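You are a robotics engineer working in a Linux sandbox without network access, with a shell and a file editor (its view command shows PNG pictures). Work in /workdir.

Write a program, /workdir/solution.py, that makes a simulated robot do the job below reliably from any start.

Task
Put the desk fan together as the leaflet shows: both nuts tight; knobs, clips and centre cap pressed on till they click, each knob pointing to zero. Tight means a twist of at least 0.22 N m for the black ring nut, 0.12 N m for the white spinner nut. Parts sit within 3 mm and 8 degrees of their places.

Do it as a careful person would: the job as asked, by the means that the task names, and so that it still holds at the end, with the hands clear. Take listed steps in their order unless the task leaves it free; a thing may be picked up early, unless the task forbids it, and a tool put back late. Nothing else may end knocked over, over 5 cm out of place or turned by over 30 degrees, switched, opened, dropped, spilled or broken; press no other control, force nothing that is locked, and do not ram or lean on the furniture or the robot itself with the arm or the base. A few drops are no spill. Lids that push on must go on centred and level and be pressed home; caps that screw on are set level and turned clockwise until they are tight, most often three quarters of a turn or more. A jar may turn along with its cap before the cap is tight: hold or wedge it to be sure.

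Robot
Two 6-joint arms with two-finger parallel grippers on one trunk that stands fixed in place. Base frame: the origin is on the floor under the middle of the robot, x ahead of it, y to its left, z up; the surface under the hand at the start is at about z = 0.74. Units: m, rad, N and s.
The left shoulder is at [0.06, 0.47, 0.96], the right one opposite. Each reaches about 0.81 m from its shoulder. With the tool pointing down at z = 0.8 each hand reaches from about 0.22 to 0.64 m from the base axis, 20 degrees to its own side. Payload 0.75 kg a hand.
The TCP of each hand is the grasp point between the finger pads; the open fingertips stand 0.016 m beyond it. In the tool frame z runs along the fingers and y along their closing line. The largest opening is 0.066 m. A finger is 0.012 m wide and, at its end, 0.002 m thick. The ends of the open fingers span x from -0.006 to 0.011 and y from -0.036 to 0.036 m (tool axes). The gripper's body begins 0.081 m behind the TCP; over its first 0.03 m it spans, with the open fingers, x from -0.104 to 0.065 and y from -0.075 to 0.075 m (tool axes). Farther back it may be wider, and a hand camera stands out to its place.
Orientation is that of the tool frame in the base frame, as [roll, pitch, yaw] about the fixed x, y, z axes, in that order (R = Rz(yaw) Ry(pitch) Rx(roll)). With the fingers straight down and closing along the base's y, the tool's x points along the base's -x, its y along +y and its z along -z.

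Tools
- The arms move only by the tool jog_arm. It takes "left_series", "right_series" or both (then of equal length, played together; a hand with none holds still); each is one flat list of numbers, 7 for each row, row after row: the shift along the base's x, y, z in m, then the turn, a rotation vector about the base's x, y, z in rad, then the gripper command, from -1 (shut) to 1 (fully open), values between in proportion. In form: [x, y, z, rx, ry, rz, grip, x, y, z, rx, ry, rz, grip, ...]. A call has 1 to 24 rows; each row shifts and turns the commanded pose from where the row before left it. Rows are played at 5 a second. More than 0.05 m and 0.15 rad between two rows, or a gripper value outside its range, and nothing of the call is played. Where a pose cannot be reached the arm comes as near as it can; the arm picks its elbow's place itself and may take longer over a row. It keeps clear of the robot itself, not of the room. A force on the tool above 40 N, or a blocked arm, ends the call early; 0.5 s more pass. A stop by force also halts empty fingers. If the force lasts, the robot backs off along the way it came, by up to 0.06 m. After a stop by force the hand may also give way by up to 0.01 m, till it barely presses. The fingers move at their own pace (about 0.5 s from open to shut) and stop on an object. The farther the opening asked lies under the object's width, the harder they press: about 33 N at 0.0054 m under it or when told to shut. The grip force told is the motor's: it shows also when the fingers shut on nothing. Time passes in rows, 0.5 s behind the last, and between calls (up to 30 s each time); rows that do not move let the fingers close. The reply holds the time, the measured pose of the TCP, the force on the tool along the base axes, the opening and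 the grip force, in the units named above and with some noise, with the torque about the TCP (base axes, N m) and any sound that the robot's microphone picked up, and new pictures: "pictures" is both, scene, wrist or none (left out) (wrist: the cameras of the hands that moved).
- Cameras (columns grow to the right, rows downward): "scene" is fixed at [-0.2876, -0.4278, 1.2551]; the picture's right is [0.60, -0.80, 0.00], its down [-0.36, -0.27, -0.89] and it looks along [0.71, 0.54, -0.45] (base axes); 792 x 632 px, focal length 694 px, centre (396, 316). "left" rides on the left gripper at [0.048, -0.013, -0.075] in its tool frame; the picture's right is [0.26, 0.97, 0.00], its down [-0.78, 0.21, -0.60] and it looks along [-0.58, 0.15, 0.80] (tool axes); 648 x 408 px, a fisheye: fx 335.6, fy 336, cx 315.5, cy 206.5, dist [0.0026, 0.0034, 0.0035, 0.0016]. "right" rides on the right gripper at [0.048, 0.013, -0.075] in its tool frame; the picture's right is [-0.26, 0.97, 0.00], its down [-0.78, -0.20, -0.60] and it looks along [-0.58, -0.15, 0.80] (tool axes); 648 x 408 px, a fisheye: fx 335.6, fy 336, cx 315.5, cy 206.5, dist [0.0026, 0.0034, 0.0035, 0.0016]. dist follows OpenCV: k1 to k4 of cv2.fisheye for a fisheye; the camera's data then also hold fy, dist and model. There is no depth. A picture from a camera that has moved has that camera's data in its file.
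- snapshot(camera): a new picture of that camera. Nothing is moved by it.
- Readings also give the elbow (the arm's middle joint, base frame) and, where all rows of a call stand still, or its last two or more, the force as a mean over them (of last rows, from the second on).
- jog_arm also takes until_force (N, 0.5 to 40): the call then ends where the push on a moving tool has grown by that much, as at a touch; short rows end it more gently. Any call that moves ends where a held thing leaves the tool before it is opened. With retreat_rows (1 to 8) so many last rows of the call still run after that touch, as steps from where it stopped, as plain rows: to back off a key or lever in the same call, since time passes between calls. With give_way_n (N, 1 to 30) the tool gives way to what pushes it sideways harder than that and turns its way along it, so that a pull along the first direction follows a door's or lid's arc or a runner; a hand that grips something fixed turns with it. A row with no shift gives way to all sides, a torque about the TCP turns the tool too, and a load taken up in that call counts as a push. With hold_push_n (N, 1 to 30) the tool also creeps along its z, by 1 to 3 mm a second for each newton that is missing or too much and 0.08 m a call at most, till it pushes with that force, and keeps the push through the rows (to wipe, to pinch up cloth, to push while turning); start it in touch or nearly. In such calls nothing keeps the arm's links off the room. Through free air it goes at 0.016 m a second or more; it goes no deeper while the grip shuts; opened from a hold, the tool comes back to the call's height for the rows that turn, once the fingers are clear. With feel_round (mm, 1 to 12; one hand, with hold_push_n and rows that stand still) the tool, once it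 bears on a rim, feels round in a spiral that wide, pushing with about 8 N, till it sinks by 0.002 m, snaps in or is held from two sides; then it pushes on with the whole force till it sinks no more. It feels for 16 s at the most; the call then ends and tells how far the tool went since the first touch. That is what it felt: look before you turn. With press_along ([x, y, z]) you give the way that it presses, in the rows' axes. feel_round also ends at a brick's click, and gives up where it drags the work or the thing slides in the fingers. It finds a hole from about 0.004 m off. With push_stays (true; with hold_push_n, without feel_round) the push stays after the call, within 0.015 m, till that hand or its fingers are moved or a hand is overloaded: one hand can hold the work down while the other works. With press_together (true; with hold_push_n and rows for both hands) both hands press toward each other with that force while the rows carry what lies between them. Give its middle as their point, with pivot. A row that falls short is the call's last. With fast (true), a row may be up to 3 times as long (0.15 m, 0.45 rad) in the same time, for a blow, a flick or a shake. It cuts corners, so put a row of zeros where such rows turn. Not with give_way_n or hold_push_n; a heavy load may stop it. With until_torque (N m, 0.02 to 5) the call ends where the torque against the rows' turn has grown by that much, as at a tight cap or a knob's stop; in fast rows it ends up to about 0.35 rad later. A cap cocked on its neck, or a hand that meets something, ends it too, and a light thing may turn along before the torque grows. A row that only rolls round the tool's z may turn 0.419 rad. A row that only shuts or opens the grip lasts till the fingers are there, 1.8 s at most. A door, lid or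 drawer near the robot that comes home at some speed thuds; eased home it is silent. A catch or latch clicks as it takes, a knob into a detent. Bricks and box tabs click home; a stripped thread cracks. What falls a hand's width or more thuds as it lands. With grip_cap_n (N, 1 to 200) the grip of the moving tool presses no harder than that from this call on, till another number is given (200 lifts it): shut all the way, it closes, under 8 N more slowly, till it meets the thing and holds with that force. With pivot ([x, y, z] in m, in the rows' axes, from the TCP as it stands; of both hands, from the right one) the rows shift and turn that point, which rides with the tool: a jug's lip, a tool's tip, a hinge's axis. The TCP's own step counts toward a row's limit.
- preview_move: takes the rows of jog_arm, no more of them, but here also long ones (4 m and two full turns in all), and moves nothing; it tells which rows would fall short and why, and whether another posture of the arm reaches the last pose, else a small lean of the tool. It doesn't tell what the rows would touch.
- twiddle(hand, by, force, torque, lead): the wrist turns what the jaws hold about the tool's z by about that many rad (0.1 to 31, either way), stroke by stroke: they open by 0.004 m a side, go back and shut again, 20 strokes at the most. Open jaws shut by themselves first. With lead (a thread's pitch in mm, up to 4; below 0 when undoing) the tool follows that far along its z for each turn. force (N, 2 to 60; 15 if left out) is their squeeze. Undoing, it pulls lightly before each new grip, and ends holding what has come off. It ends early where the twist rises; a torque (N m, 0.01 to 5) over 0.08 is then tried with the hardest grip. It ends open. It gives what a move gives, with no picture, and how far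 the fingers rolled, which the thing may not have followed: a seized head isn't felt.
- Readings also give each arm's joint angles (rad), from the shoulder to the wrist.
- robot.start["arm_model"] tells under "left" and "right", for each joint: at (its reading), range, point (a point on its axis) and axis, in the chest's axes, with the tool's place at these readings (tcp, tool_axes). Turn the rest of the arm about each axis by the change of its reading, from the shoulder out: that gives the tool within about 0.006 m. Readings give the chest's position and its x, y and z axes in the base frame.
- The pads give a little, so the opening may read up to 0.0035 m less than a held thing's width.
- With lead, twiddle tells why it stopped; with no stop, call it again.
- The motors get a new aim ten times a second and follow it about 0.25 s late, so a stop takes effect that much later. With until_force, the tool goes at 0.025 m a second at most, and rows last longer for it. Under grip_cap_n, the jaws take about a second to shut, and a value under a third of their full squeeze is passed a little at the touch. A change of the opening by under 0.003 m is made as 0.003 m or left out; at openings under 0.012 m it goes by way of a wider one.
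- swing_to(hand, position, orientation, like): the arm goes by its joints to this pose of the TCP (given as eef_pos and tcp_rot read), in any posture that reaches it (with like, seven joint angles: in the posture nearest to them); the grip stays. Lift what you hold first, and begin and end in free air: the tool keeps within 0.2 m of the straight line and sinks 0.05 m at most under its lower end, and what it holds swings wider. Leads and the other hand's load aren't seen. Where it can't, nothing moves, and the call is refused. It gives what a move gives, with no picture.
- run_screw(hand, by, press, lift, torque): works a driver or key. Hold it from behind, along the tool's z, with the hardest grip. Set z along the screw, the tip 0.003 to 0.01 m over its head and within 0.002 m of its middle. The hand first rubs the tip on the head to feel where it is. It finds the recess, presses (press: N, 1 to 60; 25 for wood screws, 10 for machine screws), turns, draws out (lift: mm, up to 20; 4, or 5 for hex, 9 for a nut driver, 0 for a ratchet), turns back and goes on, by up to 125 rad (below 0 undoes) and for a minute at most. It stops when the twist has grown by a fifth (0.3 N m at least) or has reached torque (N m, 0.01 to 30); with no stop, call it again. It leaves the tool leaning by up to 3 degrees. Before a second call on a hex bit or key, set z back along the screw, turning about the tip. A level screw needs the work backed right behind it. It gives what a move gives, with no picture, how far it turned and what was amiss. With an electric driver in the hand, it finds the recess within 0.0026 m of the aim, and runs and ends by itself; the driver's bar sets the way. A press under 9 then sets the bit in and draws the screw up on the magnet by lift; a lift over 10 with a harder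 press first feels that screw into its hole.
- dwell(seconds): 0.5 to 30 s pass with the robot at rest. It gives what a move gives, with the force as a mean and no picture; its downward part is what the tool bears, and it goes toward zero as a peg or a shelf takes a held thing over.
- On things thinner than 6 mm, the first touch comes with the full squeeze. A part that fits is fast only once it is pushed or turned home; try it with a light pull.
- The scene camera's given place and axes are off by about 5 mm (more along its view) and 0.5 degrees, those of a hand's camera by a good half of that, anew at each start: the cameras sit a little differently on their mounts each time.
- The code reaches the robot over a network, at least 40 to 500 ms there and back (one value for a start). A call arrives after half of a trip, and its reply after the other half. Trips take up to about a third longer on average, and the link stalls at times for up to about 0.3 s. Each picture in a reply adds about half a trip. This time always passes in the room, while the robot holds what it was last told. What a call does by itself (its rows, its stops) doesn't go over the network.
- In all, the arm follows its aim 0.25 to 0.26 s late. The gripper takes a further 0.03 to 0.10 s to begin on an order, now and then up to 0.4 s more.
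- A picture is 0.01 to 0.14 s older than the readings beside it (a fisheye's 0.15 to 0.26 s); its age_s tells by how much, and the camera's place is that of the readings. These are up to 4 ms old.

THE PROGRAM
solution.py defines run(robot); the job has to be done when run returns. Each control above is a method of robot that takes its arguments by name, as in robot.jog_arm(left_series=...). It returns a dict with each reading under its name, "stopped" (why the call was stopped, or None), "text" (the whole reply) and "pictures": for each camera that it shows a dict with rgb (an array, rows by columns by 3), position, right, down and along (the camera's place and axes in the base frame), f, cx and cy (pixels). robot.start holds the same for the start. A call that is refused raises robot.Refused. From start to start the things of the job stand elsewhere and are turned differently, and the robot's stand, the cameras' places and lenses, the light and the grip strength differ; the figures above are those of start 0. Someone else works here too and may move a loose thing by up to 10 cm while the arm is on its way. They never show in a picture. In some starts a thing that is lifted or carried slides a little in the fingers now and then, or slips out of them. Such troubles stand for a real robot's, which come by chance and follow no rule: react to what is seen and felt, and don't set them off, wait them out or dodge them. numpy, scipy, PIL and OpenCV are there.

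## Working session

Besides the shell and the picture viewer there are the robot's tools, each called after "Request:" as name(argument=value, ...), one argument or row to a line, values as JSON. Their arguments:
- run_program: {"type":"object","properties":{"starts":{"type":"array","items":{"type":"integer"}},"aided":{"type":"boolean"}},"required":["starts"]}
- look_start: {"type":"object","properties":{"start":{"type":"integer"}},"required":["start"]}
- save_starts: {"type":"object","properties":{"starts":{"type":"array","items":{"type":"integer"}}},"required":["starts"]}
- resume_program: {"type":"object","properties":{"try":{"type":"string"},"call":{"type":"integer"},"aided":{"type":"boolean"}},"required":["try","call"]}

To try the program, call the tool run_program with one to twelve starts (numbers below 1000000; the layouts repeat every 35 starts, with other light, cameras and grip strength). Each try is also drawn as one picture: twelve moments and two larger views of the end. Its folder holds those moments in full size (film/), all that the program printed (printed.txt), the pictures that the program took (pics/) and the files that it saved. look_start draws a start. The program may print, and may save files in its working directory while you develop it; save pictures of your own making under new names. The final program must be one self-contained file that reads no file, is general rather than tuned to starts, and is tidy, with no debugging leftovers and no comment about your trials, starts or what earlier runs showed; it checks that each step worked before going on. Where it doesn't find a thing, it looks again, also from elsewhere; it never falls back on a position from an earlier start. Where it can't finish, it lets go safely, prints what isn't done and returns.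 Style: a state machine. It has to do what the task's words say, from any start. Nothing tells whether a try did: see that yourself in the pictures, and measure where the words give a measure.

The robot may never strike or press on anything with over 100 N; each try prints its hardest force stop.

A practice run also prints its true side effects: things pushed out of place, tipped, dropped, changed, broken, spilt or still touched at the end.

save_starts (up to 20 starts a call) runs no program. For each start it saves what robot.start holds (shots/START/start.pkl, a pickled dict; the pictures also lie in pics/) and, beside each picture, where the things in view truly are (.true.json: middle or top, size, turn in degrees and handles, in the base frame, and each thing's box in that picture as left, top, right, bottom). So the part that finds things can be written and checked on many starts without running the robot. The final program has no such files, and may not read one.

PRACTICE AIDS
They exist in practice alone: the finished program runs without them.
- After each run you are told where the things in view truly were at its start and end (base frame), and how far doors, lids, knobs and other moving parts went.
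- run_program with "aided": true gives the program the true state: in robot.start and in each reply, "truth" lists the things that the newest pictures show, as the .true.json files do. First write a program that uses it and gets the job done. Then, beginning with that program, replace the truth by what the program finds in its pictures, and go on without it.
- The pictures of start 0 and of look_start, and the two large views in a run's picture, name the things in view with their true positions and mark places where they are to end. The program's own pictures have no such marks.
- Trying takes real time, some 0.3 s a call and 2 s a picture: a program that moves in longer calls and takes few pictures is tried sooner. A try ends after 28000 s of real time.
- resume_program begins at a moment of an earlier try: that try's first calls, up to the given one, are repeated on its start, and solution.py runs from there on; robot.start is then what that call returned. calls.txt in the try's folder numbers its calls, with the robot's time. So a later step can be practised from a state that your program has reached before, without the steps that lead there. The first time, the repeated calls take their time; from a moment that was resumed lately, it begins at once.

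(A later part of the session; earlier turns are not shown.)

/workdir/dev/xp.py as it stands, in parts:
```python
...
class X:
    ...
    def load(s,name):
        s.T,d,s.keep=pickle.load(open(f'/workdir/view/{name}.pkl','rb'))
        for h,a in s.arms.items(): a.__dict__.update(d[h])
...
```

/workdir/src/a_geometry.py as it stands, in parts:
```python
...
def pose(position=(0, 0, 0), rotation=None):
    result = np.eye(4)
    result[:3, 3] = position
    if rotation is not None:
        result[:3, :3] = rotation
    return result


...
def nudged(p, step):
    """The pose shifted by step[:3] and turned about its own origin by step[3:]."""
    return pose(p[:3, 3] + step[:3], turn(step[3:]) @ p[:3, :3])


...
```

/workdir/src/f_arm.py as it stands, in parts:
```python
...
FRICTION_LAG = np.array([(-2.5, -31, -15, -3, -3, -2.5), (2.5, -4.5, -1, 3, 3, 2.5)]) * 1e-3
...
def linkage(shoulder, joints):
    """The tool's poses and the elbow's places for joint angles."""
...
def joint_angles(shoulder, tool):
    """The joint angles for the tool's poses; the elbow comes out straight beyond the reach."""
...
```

```bash
cd /workdir && cat > dev/trace.py <<'E'
from xp import *
def trace(run,h,lo,hi):
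    R=load(run); sh=np.array([0.06,0.47*(1 if h=='left' else -1),0.96]); r=R[0][2]
    rp=lambda r:pose(r[h+'_eef_pos'],Rotation.from_euler('xyz',r[h+'_tcp_rot']).as_matrix())
    C=linkage(sh,joint_angles(sh,rp(r))+FRICTION_LAG[1])[0]; q0=joint_angles(sh,rp(r)); c0=q0
    for i,(n,kw,r,t) in enumerate(R):
        if h+'_series' not in kw: continue
        rows=np.reshape(kw[h+'_series'],(-1,7))
        for row in rows: C=nudged(C,row[:6])
        q=joint_angles(sh,rp(r)); c=joint_angles(sh,C)
        if lo<=i<=hi: print(i,len(rows),'dc',((c-c0)*1e3).round(0),'dq',((q-q0)*1e3).round(0),'e',((c-q)*1e3).round(0),q[1:3].round(2))
        q0,c0=q,c
if __name__=='__main__': trace(sys.argv[1],sys.argv[2],int(sys.argv[3]),int(sys.argv[4]))
E
python3 dev/trace.py runs/009_start24 left 1 25; python3 dev/trace.py runs/009_start18 right 8 22
```

```text
1 11 dc [ 664. -634.  672.    3.  -88.  660.] dq [ 669. -631.  667.  -12.  -75.  668.] e [ -6.  -3.   5.  15. -13.  -8.] [-0.46  2.14]
3 13 dc [-425.  796. -715.   -1.  -54. -425.] dq [-433.  782. -700.    8.  -72. -435.] e [  2.  11. -11.   6.   5.   2.] [0.32 1.44]
4 11 dc [-164.  130. -189.   11. -150.  593.] dq [-160.  146. -204.   -2. -129.  598.] e [ -1.  -5.   4.  19. -16.  -2.] [0.47 1.23]
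5 12 dc [ 150.  210. -393. -101.  333. 1047.] dq [ 151.  228. -420.  -99.  352. 1042.] e [ -2. -23.  32.  17. -35.   2.] [0.7  0.81]
6 13 dc [ -202.  -727.  1190.   190.  -979. -1169.] dq [ -199.  -731.  1217.   171. -1007. -1130.] e [ -5. -19.   5.  36.  -8. -36.] [-0.03  2.03]
7 9 dc [ 290.  337. -362. -477.  279. 1054.] dq [ 286.  319. -358. -457.  293. 1024.] e [ -2.  -2.   0.  16. -23.  -7.] [0.28 1.67]
8 13 dc [ -453.   104.  -162.   761.    79. -1829.] dq [ -458.   100.  -157.   769.    52. -1830.] e [ 3.  2. -4.  9.  4. -5.] [0.38 1.51]
9 11 dc [ 204.  110. -540. -378.  628.  881.] dq [ 210.  108. -527. -384.  626.  878.] e [ -3.   4. -17.  14.   6.  -2.] [0.49 0.98]
10 14 dc [ 613. -968. 1178.  -41. -122. -179.] dq [ 592. -952. 1146.  -39. -107. -194.] e [ 18. -12.  15.  12.  -9.  13.] [-0.46  2.13]
17 20 dc [ -532.  1336. -1483.     3.     2.   231.] dq [ -514.  1347. -1501.     0.    16.   247.] e [  1. -22.  34.  14. -23.  -3.] [0.89 0.63]
18 3 dc [  5. -31.   9.   0.  -5.  -3.] dq [ 8. -0.  8. -8. -5.  0.] e [ -3. -53.  35.  22. -23.  -6.] [0.89 0.64]
19 3 dc [-5. -6.  7.  4. -4. -0.] dq [ -0. -15.  23.   6. -11.  -1.] e [ -7. -44.  19.  20. -15.  -6.] [0.87 0.66]
20 3 dc [-1. -2.  1.  3. -1.  0.] dq [-1. -2.  7.  7. -8.  0.] e [ -7. -43.  13.  16.  -9.  -6.] [0.87 0.67]
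21 3 dc [ -1.  -1. -30.   1.  16.  -0.] dq [  1.  -5. -15.  -2.  11.   0.] e [ -8. -39.  -2.  19.  -4.  -6.] [0.86 0.65]
22 7 dc [  -0.   35.  127.    2. -115.    0.] dq [  -2.   -4.  127.    5. -117.   -1.] e [-6.  0. -2. 16. -2. -5.] [0.86 0.78]
23 4 dc [  0.  19.  63.  -0. -82.   0.] dq [  0.  16.  70.  -0. -88.  -1.] e [-6.  3. -9. 16.  4. -4.] [0.88 0.85]
24 4 dc [ -0.  31.  41.  -0. -71.  -0.] dq [ -0.  27.  44.   1. -70.   5.] e [ -6.   7. -12.  16.   3.  -9.] [0.9  0.89]
25 4 dc [0. 0. 0. 0. 0. 0.] dq [-0.  0.  1. -2. -1.  2.] e [ -6.   7. -13.  18.   4. -11.] [0.9 0.9]
8 13 dc [ 425.  796. -715.   -6.  -54.  425.] dq [ 426.  790. -711.  -10.  -58.  421.] e [ 3.  3. -2.  1.  2.  6.] [0.33 1.43]
9 11 dc [ 126.  311. -511.  -10.  -13. -599.] dq [ 122.  310. -488.    1.  -21. -602.] e [  8.   3. -25. -11.   9.   9.] [0.64 0.94]
10 9 dc [  44. -571.  951.  -73. -744.  102.] dq [  45. -550.  931.  -66. -737.   98.] e [  8. -18.  -4. -17.   2.  14.] [0.09 1.87]
11 9 dc [ 154.  454. -598. -270.  408.  735.] dq [ 158.  432. -577. -292.  396.  750.] e [  3.   4. -25.   4.  15.  -2.] [0.52 1.29]
12 13 dc [ -417.  -112.   182.   702.   -93. -1709.] dq [ -422.  -109.   163.   724.   -74. -1731.] e [  9.   1.  -5. -18.  -4.  20.] [0.41 1.45]
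13 11 dc [  233.   368. -1000.  -355.   861.   888.] dq [ 235.  362. -982. -363.  838.  903.] e [  8.   7. -23. -10.  19.   6.] [0.78 0.47]
14 15 dc [ -543. -1234.  1678.   -14.  -332.    86.] dq [ -543. -1220.  1645.   -19.  -308.    82.] e [ 7. -7. 10. -5. -5. 10.] [-0.44  2.12]
15 22 dc [  479.  1322. -1418.    -2.  -311.  -246.] dq [  478.  1308. -1376.     5.  -338.  -247.] e [  9.   7. -32. -12.  22.  11.] [0.86 0.74]
16 3 dc [ -0.   2. -10.  -0.   6.  -1.] dq [ -0.   5. -13.   3.  13.  -2.] e [  9.   4. -29. -15.  16.  11.] [0.87 0.73]
17 3 dc [ 2.  0. -3. -3.  2.  3.] dq [ 0.  3. -7. -0.  7.  0.] e [ 10.   1. -26. -18.  11.  14.] [0.87 0.72]
18 3 dc [  2. -34.  -1.  -3.   0.   2.] dq [  2.   2. -13.  -5.   8.   6.] e [ 10. -34. -15. -15.   4.  11.] [0.87 0.71]
19 3 dc [ 1.  0.  9. -2. -4.  1.] dq [  1.  -4.   9.  -1. -10.   1.] e [ 11. -30. -15. -16.  10.  11.] [0.87 0.72]
20 7 dc [  1.  46.  78.  -1. -89.   1.] dq [  0.  11.  81.   2. -91.  -5.] e [ 12.   5. -18. -19.  12.  17.] [0.88 0.8 ]
21 6 dc [  0.  25.  53.  -0. -77.   0.] dq [  1.  22.  60.  -0. -84.   1.] e [ 11.   8. -24. -19.  19.  16.] [0.9  0.86]
22 4 dc [ -0.  36.  32.  -0. -67.   2.] dq [  0.  34.  34.   1. -66.   1.] e [ 11.  10. -26. -20.  18.  17.] [0.94 0.89]
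```

```bash
cd /workdir; ls -la . src dev runs view | head -150; wc -l src/*.py dev/*.py
```

```text
.:
total 44
drwxr-xr-x  9 agent agent 4096 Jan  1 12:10 .
drwxr-xr-x 22 root  root  4096 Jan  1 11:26 ..
drwxr-xr-x  3 agent agent 4096 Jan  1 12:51 dev
drwxr-xr-x  2 agent agent 4096 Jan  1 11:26 pics
drwxr-xr-x 16 agent agent 4096 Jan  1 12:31 runs
drwxr-xr-x 37 agent agent 4096 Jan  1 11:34 shots
-rw-r--r--  1 agent agent 1228 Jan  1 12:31 solution.py
drwxr-xr-x  3 agent agent 4096 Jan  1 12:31 src
drwxr-xr-x  3 agent agent 4096 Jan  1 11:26 start0
drwxr-xr-x  2 agent agent 4096 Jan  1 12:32 view

dev:
total 120
drwxr-xr-x 3 agent agent 4096 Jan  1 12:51 .
drwxr-xr-x 9 agent agent 4096 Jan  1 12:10 ..
drwxr-xr-x 2 agent agent 4096 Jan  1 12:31 __pycache__
-rw-r--r-- 1 agent agent 3287 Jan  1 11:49 ba0.py
-rw-r--r-- 1 agent agent 2061 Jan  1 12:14 ba1.py
-rw-r--r-- 1 agent agent 1745 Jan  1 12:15 ba2.py
-rw-r--r-- 1 agent agent 3818 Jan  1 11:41 base.py
-rw-r--r-- 1 agent agent  907 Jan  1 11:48 cam.py
-rw-r--r-- 1 agent agent 1477 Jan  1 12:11 data.py
-rw-r--r-- 1 agent agent 3049 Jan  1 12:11 g_finger.py
-rw-r--r-- 1 agent agent 2605 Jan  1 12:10 g_finger0.py
-rw-r--r-- 1 agent agent 3045 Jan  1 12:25 g_parts.py
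-rw-r--r-- 1 agent agent 1660 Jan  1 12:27 g_prop.py
-rw-r--r-- 1 agent agent 1142 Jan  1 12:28 g_prop2.py
-rw-r--r-- 1 agent agent 3599 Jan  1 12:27 g_small.py
-rw-r--r-- 1 agent agent  849 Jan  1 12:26 g_small0.py
-rw-r--r-- 1 agent agent 1661 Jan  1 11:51 g_stand.py
-rw-r--r-- 1 agent agent 1334 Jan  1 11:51 g_stand2.py
-rw-r--r-- 1 agent agent 2142 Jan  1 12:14 g_stand3.py
-rw-r--r-- 1 agent agent 3164 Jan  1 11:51 geo.py
-rw-r--r-- 1 agent agent  861 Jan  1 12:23 id1.py
-rw-r--r-- 1 agent agent  848 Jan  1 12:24 id2.py
-rw-r--r-- 1 agent agent 1123 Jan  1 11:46 kin.py
-rw-r--r-- 1 agent agent  653 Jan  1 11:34 lay.py
-rw-r--r-- 1 agent agent 1236 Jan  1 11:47 plot.py
-rw-r--r-- 1 agent agent 1039 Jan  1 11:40 show.py
-rw-r--r-- 1 agent agent  784 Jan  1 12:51 trace.py
-rw-r--r-- 1 agent agent 5024 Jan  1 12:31 xp.py
-rw-r--r-- 1 agent agent  656 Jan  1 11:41 zoom.py

runs:
total 64
drwxr-xr-x 16 agent agent 4096 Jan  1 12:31 .
drwxr-xr-x  9 agent agent 4096 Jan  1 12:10 ..
drwxr-xr-x  3 agent agent 4096 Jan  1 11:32 002_start1
drwxr-xr-x  4 agent agent 4096 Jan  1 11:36 004_start13
drwxr-xr-x  4 agent agent 4096 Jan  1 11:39 005_start16
drwxr-xr-x  4 agent agent 4096 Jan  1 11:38 005_start2
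drwxr-xr-x  4 agent agent 4096 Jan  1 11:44 006_start15
drwxr-xr-x  4 agent agent 4096 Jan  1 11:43 006_start16
drwxr-xr-x  4 agent agent 4096 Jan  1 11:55 007_start14
drwxr-xr-x  4 agent agent 4096 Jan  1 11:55 007_start24
drwxr-xr-x  4 agent agent 4096 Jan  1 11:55 007_start28
drwxr-xr-x  4 agent agent 4096 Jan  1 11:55 007_start7
drwxr-xr-x  4 agent agent 4096 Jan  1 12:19 008_start14
drwxr-xr-x  4 agent agent 4096 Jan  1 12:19 008_start7
drwxr-xr-x  4 agent agent 4096 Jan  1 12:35 009_start18
drwxr-xr-x  4 agent agent 4096 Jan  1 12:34 009_start24

src:
total 56
drwxr-xr-x 3 agent agent 4096 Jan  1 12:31 .
drwxr-xr-x 9 agent agent 4096 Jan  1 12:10 ..
drwxr-xr-x 2 agent agent 4096 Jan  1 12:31 __pycache__
-rw-r--r-- 1 agent agent 2155 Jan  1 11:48 a_geometry.py
-rw-r--r-- 1 agent agent 7844 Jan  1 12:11 b_shapes.py
-rw-r--r-- 1 agent agent 8791 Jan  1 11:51 c_view.py
-rw-r--r-- 1 agent agent 2690 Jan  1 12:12 d_fingers.py
-rw-r--r-- 1 agent agent 3932 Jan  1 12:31 e_parts.py
-rw-r--r-- 1 agent agent 9172 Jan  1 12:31 f_arm.py

view:
total 5824
drwxr-xr-x 2 agent agent   4096 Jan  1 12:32 .
drwxr-xr-x 9 agent agent   4096 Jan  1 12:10 ..
-rw-r--r-- 1 agent agent 240827 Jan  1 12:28 a.jpg
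-rw-r--r-- 1 agent agent 270255 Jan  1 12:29 a.png
-rw-r--r-- 1 agent agent 459786 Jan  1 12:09 b.jpg
-rw-r--r-- 1 agent agent   3274 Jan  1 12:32 cal18.pkl
-rw-r--r-- 1 agent agent   3274 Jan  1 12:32 cal24.pkl
-rw-r--r-- 1 agent agent 857860 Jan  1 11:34 grid0.jpg
-rw-r--r-- 1 agent agent 834616 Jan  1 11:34 grid1.jpg
-rw-r--r-- 1 agent agent 781165 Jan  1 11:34 grid2.jpg
-rw-r--r-- 1 agent agent  31230 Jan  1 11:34 lay.txt
-rw-r--r-- 1 agent agent  54730 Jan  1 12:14 obs.pkl
-rw-r--r-- 1 agent agent  12319 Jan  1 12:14 poses.pkl
-rw-r--r-- 1 agent agent   2682 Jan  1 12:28 pp.pkl
-rw-r--r-- 1 agent agent 727239 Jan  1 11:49 r13.png
-rw-r--r-- 1 agent agent 702894 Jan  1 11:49 r7.png
-rw-r--r-- 1 agent agent 370269 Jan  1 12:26 teal.jpg
-rw-r--r-- 1 agent agent 575858 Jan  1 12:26 white.jpg
   90 src/a_geometry.py
  158 src/b_shapes.py
  162 src/c_view.py
   57 src/d_fingers.py
   82 src/e_parts.py
  207 src/f_arm.py
   39 dev/ba0.py
   27 dev/ba1.py
   24 dev/ba2.py
   85 dev/base.py
   16 dev/cam.py
   30 dev/data.py
   49 dev/g_finger.py
   45 dev/g_finger0.py
   49 dev/g_parts.py
   23 dev/g_prop.py
   16 dev/g_prop2.py
   48 dev/g_small.py
   12 dev/g_small0.py
   26 dev/g_stand.py
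   25 dev/g_stand2.py
   31 dev/g_stand3.py
   51 dev/geo.py
   16 dev/id1.py
   17 dev/id2.py
   23 dev/kin.py
   18 dev/lay.py
   18 dev/plot.py
   22 dev/show.py
   13 dev/trace.py
   74 dev/xp.py
   13 dev/zoom.py
 1566 total
```

```bash
cd /workdir; cat src/a_geometry.py src/b_shapes.py src/c_view.py
```

```text
import math

import cv2
import numpy as np
from scipy.spatial.transform import Rotation

cv2.setNumThreads(1)

# ----------------------------------------------------------------------------------------------
# Rigid motions.  A pose is a 4 x 4 matrix; lengths are in metres, angles in radians.
# ----------------------------------------------------------------------------------------------

MM = 1e-3
DEG = math.pi / 180
UP = np.array([0.0, 0.0, 1.0])
norm = np.linalg.norm


def unit(v):
    return np.asarray(v, float) / max(norm(v), 1e-12)


def wrap(angle, period=2 * math.pi):
    return (angle + period / 2) % period - period / 2


def heading(v):
    return math.atan2(v[1], v[0])


def along(angle):
    return np.array([math.cos(angle), math.sin(angle), 0.0])


def turn(rotvec):
    return cv2.Rodrigues(np.array(rotvec, float))[0]


def turn_of(rotation):
    return Rotation.from_matrix(rotation).as_rotvec()


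def rot_y(angle):
    c, s = math.cos(angle), math.sin(angle)
    return np.array([[c, 0, s], [0, 1, 0], [-s, 0, c]])


def rot_z(angle):
    c, s = math.cos(angle), math.sin(angle)
    return np.array([[c, -s, 0], [s, c, 0], [0, 0, 1]])


def turn_between(a, b):
    """The shortest turn that takes direction a to direction b."""
    axis = np.cross(a, b)
    return turn(unit(axis) * math.atan2(norm(axis), np.dot(a, b)))


def angle_between(a, b):
    return math.atan2(norm(np.cross(a, b)), np.dot(a, b))


def pose(position=(0, 0, 0), rotation=None):
    result = np.eye(4)
    result[:3, 3] = position
    if rotation is not None:
        result[:3, :3] = rotation
    return result


def inverse(p):
    return pose(-p[:3, :3].T @ p[:3, 3], p[:3, :3].T)


def apply(p, points):
    return np.asarray(points, float) @ p[:3, :3].T + p[:3, 3]


def nudged(p, step):
    """The pose shifted by step[:3] and turned about its own origin by step[3:]."""
    return pose(p[:3, 3] + step[:3], turn(step[3:]) @ p[:3, :3])


def difference(p, q):
    """The step that nudges q to p."""
    return np.r_[p[:3, 3] - q[:3, 3], turn_of(p[:3, :3] @ q[:3, :3].T)]


def yaw_of(p):
    return math.atan2(p[1, 0] - p[0, 1], p[0, 0] + p[1, 1])
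from a_geometry import *  # BUILD-DROP

# ----------------------------------------------------------------------------------------------
# Shapes: a body is a list of solids, each a rounded rectangle drawn out along its own z.
# ----------------------------------------------------------------------------------------------

# What lies on the inner side of an edge.  ANY marks a crease, where either side may be lighter.
ANY, LIGHT, DARK, TEAL, WARM = range(5)


def rounded_outline(a, b, radius, count):
    """Points and outward normals, evenly spread round a rounded rectangle of half sides a, b."""
    core = np.array([a - radius, b - radius])
    arc = radius * math.pi / 2
    lengths = np.array([2 * core[1], arc, 2 * core[0], arc] * 2)
    ends = np.r_[0, np.cumsum(lengths)]
    way = (np.arange(count) + 0.5) / count * ends[-1]
    angle = np.interp(way, ends, np.repeat(np.arange(5), 2)[:9] * math.pi / 2)
    corners = core * [[1, -1], [1, 1], [1, 1], [-1, 1], [-1, 1], [-1, -1], [-1, -1], [1, -1], [1, -1]]
    normals = np.c_[np.cos(angle), np.sin(angle)]
    centres = np.c_[np.interp(way, ends, corners[:, 0]), np.interp(way, ends, corners[:, 1])]
    return centres + radius * normals, normals


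def lifted(flat, z):
    return np.c_[flat, np.full(len(flat), z)]


class Solid:
    """Sizes are given in millimetres.  `shows` names the edges that can be seen in a picture:
    t top outline, c its near part (a crease), b bottom outline, s sides, h top of the hole.
    One that is not solid is a painted mark."""

    def __init__(self, outline, z, look=LIGHT, shows="tcbs", at=None, hole=None, pitch=2.5,
                 solid=True):
        self.outline = np.resize(np.array(outline, float), 3) * MM
        self.hole = None if hole is None else np.resize(np.array(hole, float), 3) * MM
        self.z = np.array(z, float) * MM
        self.look, self.shows, self.solid = look, shows, solid
        self.at = np.eye(4) if at is None else at
        self.to_local = inverse(self.at)
        a, b, radius = self.outline
        count = 4 * max(3, round((4 * (a + b) - 1.72 * radius) / (4 * pitch * MM)))
        self.rim = rounded_outline(a, b, radius, count)
        self.bore = None if hole is None else rounded_outline(*self.hole, count)
        steps = max(2, round((z[1] - z[0]) / pitch))
        self.heights = np.interp((np.arange(steps) + 0.5) / steps, [0, 1], self.z)

    def edges(self, eye):
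        """Points, tangents, outward directions, looks and visibility of the edges seen from eye."""
        eye = apply(self.to_local, eye)
        flat, normal = self.rim
        near = np.einsum("ij,ij->i", eye[:2] - flat, normal) > 0
        tangent = lifted(normal[:, ::-1] * [-1, 1], 0)
        rows = []
        for z, sense, name in ((self.z[1], 1, "t"), (self.z[0], -1, "b")):
            if name in self.shows:
                face_seen = (eye[2] - z) * sense > 0
                crease = near & face_seen & self.solid
                seen = (near & self.solid | face_seen) & (~crease | ("c" in self.shows))
                rows.append((lifted(flat, z), tangent, lifted(normal, sense),
                             np.where(crease, ANY, self.look), seen))
        if "s" in self.shows:
            for side in (1, -1):
                foot, outward = self.contour(eye, side)
                count = len(self.heights)
                rows.append((np.c_[np.tile(foot, (count, 1)), self.heights], np.tile(UP, (count, 1)),
                             np.tile(np.r_[outward, 0], (count, 1)), np.full(count, self.look),
                             np.ones(count, bool)))
        if "h" in self.shows:
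            flat, normal = self.bore
            far = np.einsum("ij,ij->i", eye[:2] - flat, normal) < 0
            rows.append((lifted(flat, self.z[1]), lifted(normal[:, ::-1] * [-1, 1], 0), lifted(-normal, 1),
                         np.full(len(flat), ANY), (~far | ("c" in self.shows)) & (eye[2] > self.z[1])))
        points, tangents, outward, looks, seen = (np.concatenate(column) for column in zip(*rows))
        rotation = self.at[:3, :3].T
        return apply(self.at, points), tangents @ rotation, outward @ rotation, looks, seen

    def contour(self, eye, side):
        """Where a ray from the eye grazes the side wall, and the wall's normal there."""
        radius = self.outline[2]
        corners = (self.outline[:2] - radius) * np.array([[1, 1], [1, -1], [-1, 1], [-1, -1]])
        offset = corners - eye[:2]
        ahead = heading(-eye)
        grazing = (side * wrap(np.arctan2(offset[:, 1], offset[:, 0]) - ahead)
                   + np.arcsin(np.minimum(1, radius / np.maximum(norm(offset, axis=1), 1e-9))))
        best = np.argmax(grazing)
        outward = along(ahead + side * (grazing[best] + math.pi / 2))[:2]
        return corners[best] + radius * outward, outward

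    def hides(self, points, eye, margin):
        """Which points lie behind this solid, grown by the margin, as seen from the eye."""
        points, eye = apply(self.to_local, points), apply(self.to_local, eye)
        ray = eye - points
        rise = np.where(np.abs(ray[:, 2]) < 1e-9, 1e-9, ray[:, 2])
        low, high = (self.z[0] - margin - points[:, 2]) / rise, (self.z[1] + margin - points[:, 2]) / rise
        enter, leave = np.maximum(np.minimum(low, high), 0), np.minimum(np.maximum(low, high), 1)
        first = points[:, :2] + ray[:, :2] * enter[:, None]
        last = points[:, :2] + ray[:, :2] * leave[:, None]
        core, radius = self.outline[:2] - self.outline[2], self.outline[2] + margin
        hit = enter < leave
        across = ray[:, 1::-1] * [1, -1]
        for axis in (across, -across, first - np.clip(first, -core, core), last - np.clip(last, -core, core)):
            nearest = np.minimum((first * axis).sum(1), (last * axis).sum(1))
            hit &= nearest <= np.abs(axis) @ core + max(radius, 1e-5) * norm(axis, axis=1)
        if self.hole is not None:
            core, radius = self.hole[:2] - self.hole[2], max(self.hole[2] - margin, 1e-5)
            hit &= np.maximum(norm(first - np.clip(first, -core, core), axis=1),
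                              norm(last - np.clip(last, -core, core), axis=1)) > radius
        return hit


class Wire:
    """A straight edge from one point to another, in millimetres, that hides nothing."""

    solid, shows = False, "edge"

    def __init__(self, first, last, outward, look, count):
        first, last = np.array(first, float) * MM, np.array(last, float) * MM
        shares = (np.arange(count) + 0.7) / (count + 0.4)
        self.rows = (first + shares[:, None] * (last - first), np.tile(unit(last - first), (count, 1)),
                     np.tile(np.array(outward, float), (count, 1)), np.full(count, look), np.ones(count, bool))

    def edges(self, eye):
        return self.rows


class Body:
    def __init__(self, solids):
        self.solids = list(solids)

    def __add__(self, other):
        return Body(self.solids + other.solids)

    def all_edges(self, eye):
        rows = [solid.edges(eye) for solid in self.solids if solid.shows]
        return [np.concatenate(column) for column in zip(*rows)]

    def hides(self, points, eye, margin):
        hidden = np.zeros(len(points), bool)
        for solid in self.solids:
            if solid.solid:
                hidden |= solid.hides(points, eye, margin)
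        return hidden

    def edges(self, eye):
        """The edges in sight from the eye: points, tangents, outward directions and looks."""
        *columns, seen = self.all_edges(eye)
        seen[seen] = ~self.hides(columns[0][seen], eye, -0.2 * MM)
        return [column[seen] for column in columns]


def placed(x=0.0, y=0.0, z=0.0, rotation=None):
    return pose(np.array([x, y, z], float) * MM, rotation)


def round_about(degrees):
    return pose(rotation=rot_z(degrees * DEG))
from b_shapes import *  # BUILD-DROP

# ----------------------------------------------------------------------------------------------
# Pictures, and the fitting of bodies to their edges.
# ----------------------------------------------------------------------------------------------


class View:
    """One picture with its lens.  Points are given in the camera's frame (right, down, along)."""

    def __init__(self, picture):
        self.rgb = np.asarray(picture["rgb"], np.uint8)
        self.height, self.width = self.rgb.shape[:2]
        axes = np.c_[picture["right"], picture["down"], picture["along"]]
        self.pose = pose(picture["position"], Rotation.from_matrix(axes).as_matrix())
        self.fisheye = picture.get("model") == "fisheye"
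        self.focal = np.array([picture["f"], picture.get("fy", picture["f"])], float)
        self.centre = np.array([picture["cx"], picture["cy"]], float) - (0 if self.fisheye else 0.5)
        self.bend = np.r_[np.asarray(picture.get("dist", np.zeros(4)), float)[3::-1], 1]
        self.smooth = cv2.GaussianBlur(self.rgb.astype(np.float32), (0, 0), 0.7)
        self.free = np.ones((self.height, self.width), bool)

    def project(self, points):
        points = np.asarray(points, float)
        if not self.fisheye:
            return points[..., :2] / np.maximum(points[..., 2:], 1e-6) * self.focal + self.centre
        aside = np.hypot(points[..., :1], points[..., 1:2]) + 1e-12
        angle = np.arctan2(aside, points[..., 2:])
        return points[..., :2] * (angle * np.polyval(self.bend, angle ** 2) / aside) * self.focal + self.centre

    def rays(self, pixels):
        flat = (np.asarray(pixels, float) - self.centre) / self.focal
        bent = np.hypot(flat[..., :1], flat[..., 1:]) + 1e-12
        angle = bent if self.fisheye else np.arctan(bent)
        for _ in range(5 if self.fisheye else 0):
            angle = bent / np.polyval(self.bend, angle ** 2)
        return np.concatenate([flat / bent * np.sin(angle), np.cos(angle)], axis=-1)

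    def sees(self, pixels, border=3):
        """Which pixels lie in the picture and are not covered by the hand."""
        column, row = np.round(np.nan_to_num(pixels)).astype(int).T
        inside = (column >= border) & (column < self.width - border) & (row >= border) & (row < self.height - border)
        return inside & self.free[np.clip(row, 0, self.height - 1), np.clip(column, 0, self.width - 1)]

    def colours(self, pixels):
        pixels = np.asarray(pixels, np.float32)
        grid = pixels.reshape(-1, 1, 2) if pixels.ndim < 3 else pixels.reshape(len(pixels), -1, 2)
        found = cv2.remap(self.smooth, grid, None, cv2.INTER_LINEAR, borderMode=cv2.BORDER_REPLICATE)
        return found.reshape(pixels.shape[:-1] + (3,))


# For each look, the mix of log colours that falls where an edge is crossed from the inside.
FALLING = np.array([[0, 0, 0], [0.2, 0.3, 0.5], [-0.4, -0.4, -0.2], [-1, 0.5, 0.5], [1, 0, -1]], np.float32)


def edge_strength(inner, outer, looks):
    """How strongly the colours on the two sides speak of an edge with that look."""
    mean = (inner + outer).sum(-1) / 6
    strength = norm(inner - outer, axis=-1) / np.sqrt(mean + 12)
    fall = np.einsum("n...c,nc->n...", np.log((inner + 12) / (outer + 12)), FALLING[looks])
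    plain = (looks == ANY).reshape((-1,) + (1,) * (fall.ndim - 1))
    return np.where(plain | (fall > 0), strength, 0)


class Outline:
    """The edges of a body as they should lie in a picture.  `blockers` are (body, pose) pairs."""

    def __init__(self, view, body, where, blockers=()):
        points, tangents, outward, looks = body.edges(inverse(where)[:3, 3])
        points = apply(where, points)
        seen = view.sees(view.project(points))
        for other, other_where in blockers:
            back = inverse(other_where)
            seen[seen] = ~other.hides(apply(back, points[seen]), back[:3, 3], 1.0 * MM)
        self.points, self.looks = points[seen], looks[seen]
        self.pixels = view.project(self.points)
        self.slopes = np.stack([view.project(self.points + 1e-5 * axis) - self.pixels for axis in np.eye(3)], 2) / 1e-5
        tangents, outward = (np.einsum("nij,nj->ni", self.slopes, v[seen] @ where[:3, :3].T) for v in (tangents, outward))
        normals = tangents[:, ::-1] * [1, -1] / np.maximum(norm(tangents, axis=1), 1e-9)[:, None]
        self.normals = normals * np.where((normals * outward).sum(1) < 0, -1, 1)[:, None]

    def __len__(self):
        return len(self.points)

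    def profiles(self, view, reach, step=0.5):
        """Offsets along the normals, in pixels, and the edge strength at each."""
        span = round(1 / step)
        offsets = np.arange(-round(reach / step) - span, round(reach / step) + span + 1) * step
        colours = view.colours(self.pixels[:, None] + offsets[:, None] * self.normals[:, None])
        return offsets[span:-span], edge_strength(colours[:, :-2 * span], colours[:, 2 * span:], self.looks)

    def match(self, view, spread):
        """For each point, how far off the likeliest edge lies along its normal, and how sure that is."""
        offsets, strength = self.profiles(view, 2.5 * spread + 1)
        before, middle, after = strength[:, :-2], strength[:, 1:-1], strength[:, 2:]
        sure = np.where((middle > before) & (middle >= after), middle ** 2 / (middle ** 2 + 1.5), 0)
        best = np.argmax(sure * np.exp(-0.5 * (offsets[1:-1] / (1.5 * spread)) ** 2), axis=1)
        pick = np.arange(len(self)), best
        curve = np.minimum(before[pick] - 2 * middle[pick] + after[pick], -1e-6)
        shift = np.clip(0.5 * (before[pick] - after[pick]) / curve, -1, 1)
        return offsets[1:-1][best] + shift * (offsets[1] - offsets[0]), sure[pick]

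    def jacobian(self, origin):
        """How the points move along their normals for a step of the body in the camera's frame."""
        by_shift = np.einsum("ni,nij->nj", self.normals, self.slopes)
        return np.c_[by_shift, np.cross(self.points - origin, by_shift)]


class Fit:
    """A pose in the camera's frame, its covariance, and the share of the edges that bear it out."""

    def __init__(self, where, covariance=None, support=0.0, count=0):
        self.where, self.covariance, self.support, self.count = where, covariance, support, count


def spread_of(shift, twist, axes=None):
    """Covariance of a pose from standard deviations along the given axes."""
    frame = np.kron(np.eye(2), np.eye(3) if axes is None else axes)
    return frame @ np.diag(np.r_[np.resize(shift, 3), np.resize(twist, 3)] ** 2) @ frame.T


def fit_edges(view, body, where, expected, covariance, blockers=(), spreads=(4, 3, 2, 1.5, 1, 0.8, 0.8)):
    """Draw the body's pose onto the picture's edges, held by what is expected of it."""
    prior = np.linalg.inv(covariance)
    fit = Fit(where, covariance)
    for spread in spreads:
        outline = Outline(view, body, where, blockers)
        if len(outline) < 8:
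            return Fit(where, covariance)
        offsets, sure = outline.match(view, spread)
        jacobian = outline.jacobian(where[:3, 3])
        wanted = difference(expected, where)
        step = np.zeros(6)
        for _ in range(4):
            misses = offsets - jacobian @ step
            weights = sure / (1 + (misses / spread) ** 2) ** 2 / max(spread, 1.0) ** 2
            information = jacobian.T @ (jacobian * weights[:, None]) + prior
            step = np.linalg.solve(information, jacobian.T @ (weights * offsets) + prior @ wanted)
        where = nudged(where, step)
        support = float(np.mean(sure * np.exp(-0.5 * (offsets - jacobian @ step) ** 2)))
        fit = Fit(where, np.linalg.inv(information), support, len(outline))
    return fit


def slide(view, body, where, reach, blockers=()):
    """Search the picture round a pose for the best match of the body's outline, by turning the
    camera.  Returns the score and the pose."""
    outline = Outline(view, body, where, blockers)
    if len(outline) < 8:
        return 0.0, where
    chosen = np.unique(np.linspace(0, len(outline) - 1, 160).astype(int))
    stride = max(1.5, reach / 12)
    line = np.arange(-math.ceil(reach / stride), math.ceil(reach / stride) + 1) * stride
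    shifts = np.stack(np.meshgrid(line, line), -1).reshape(-1, 2)
    pixels = outline.pixels[chosen, None] + shifts
    across = outline.normals[chosen, None] * (0.6 + 0.6 * stride)
    strength = edge_strength(view.colours(pixels - across), view.colours(pixels + across), outline.looks[chosen])
    scores = (strength ** 2 / (strength ** 2 + 6)).mean(0)
    best = np.argmax(scores)
    middle = outline.pixels.mean(0)
    swing = turn_between(view.rays(middle), view.rays(middle + shifts[best]))
    return float(scores[best]), pose(rotation=swing) @ where
```

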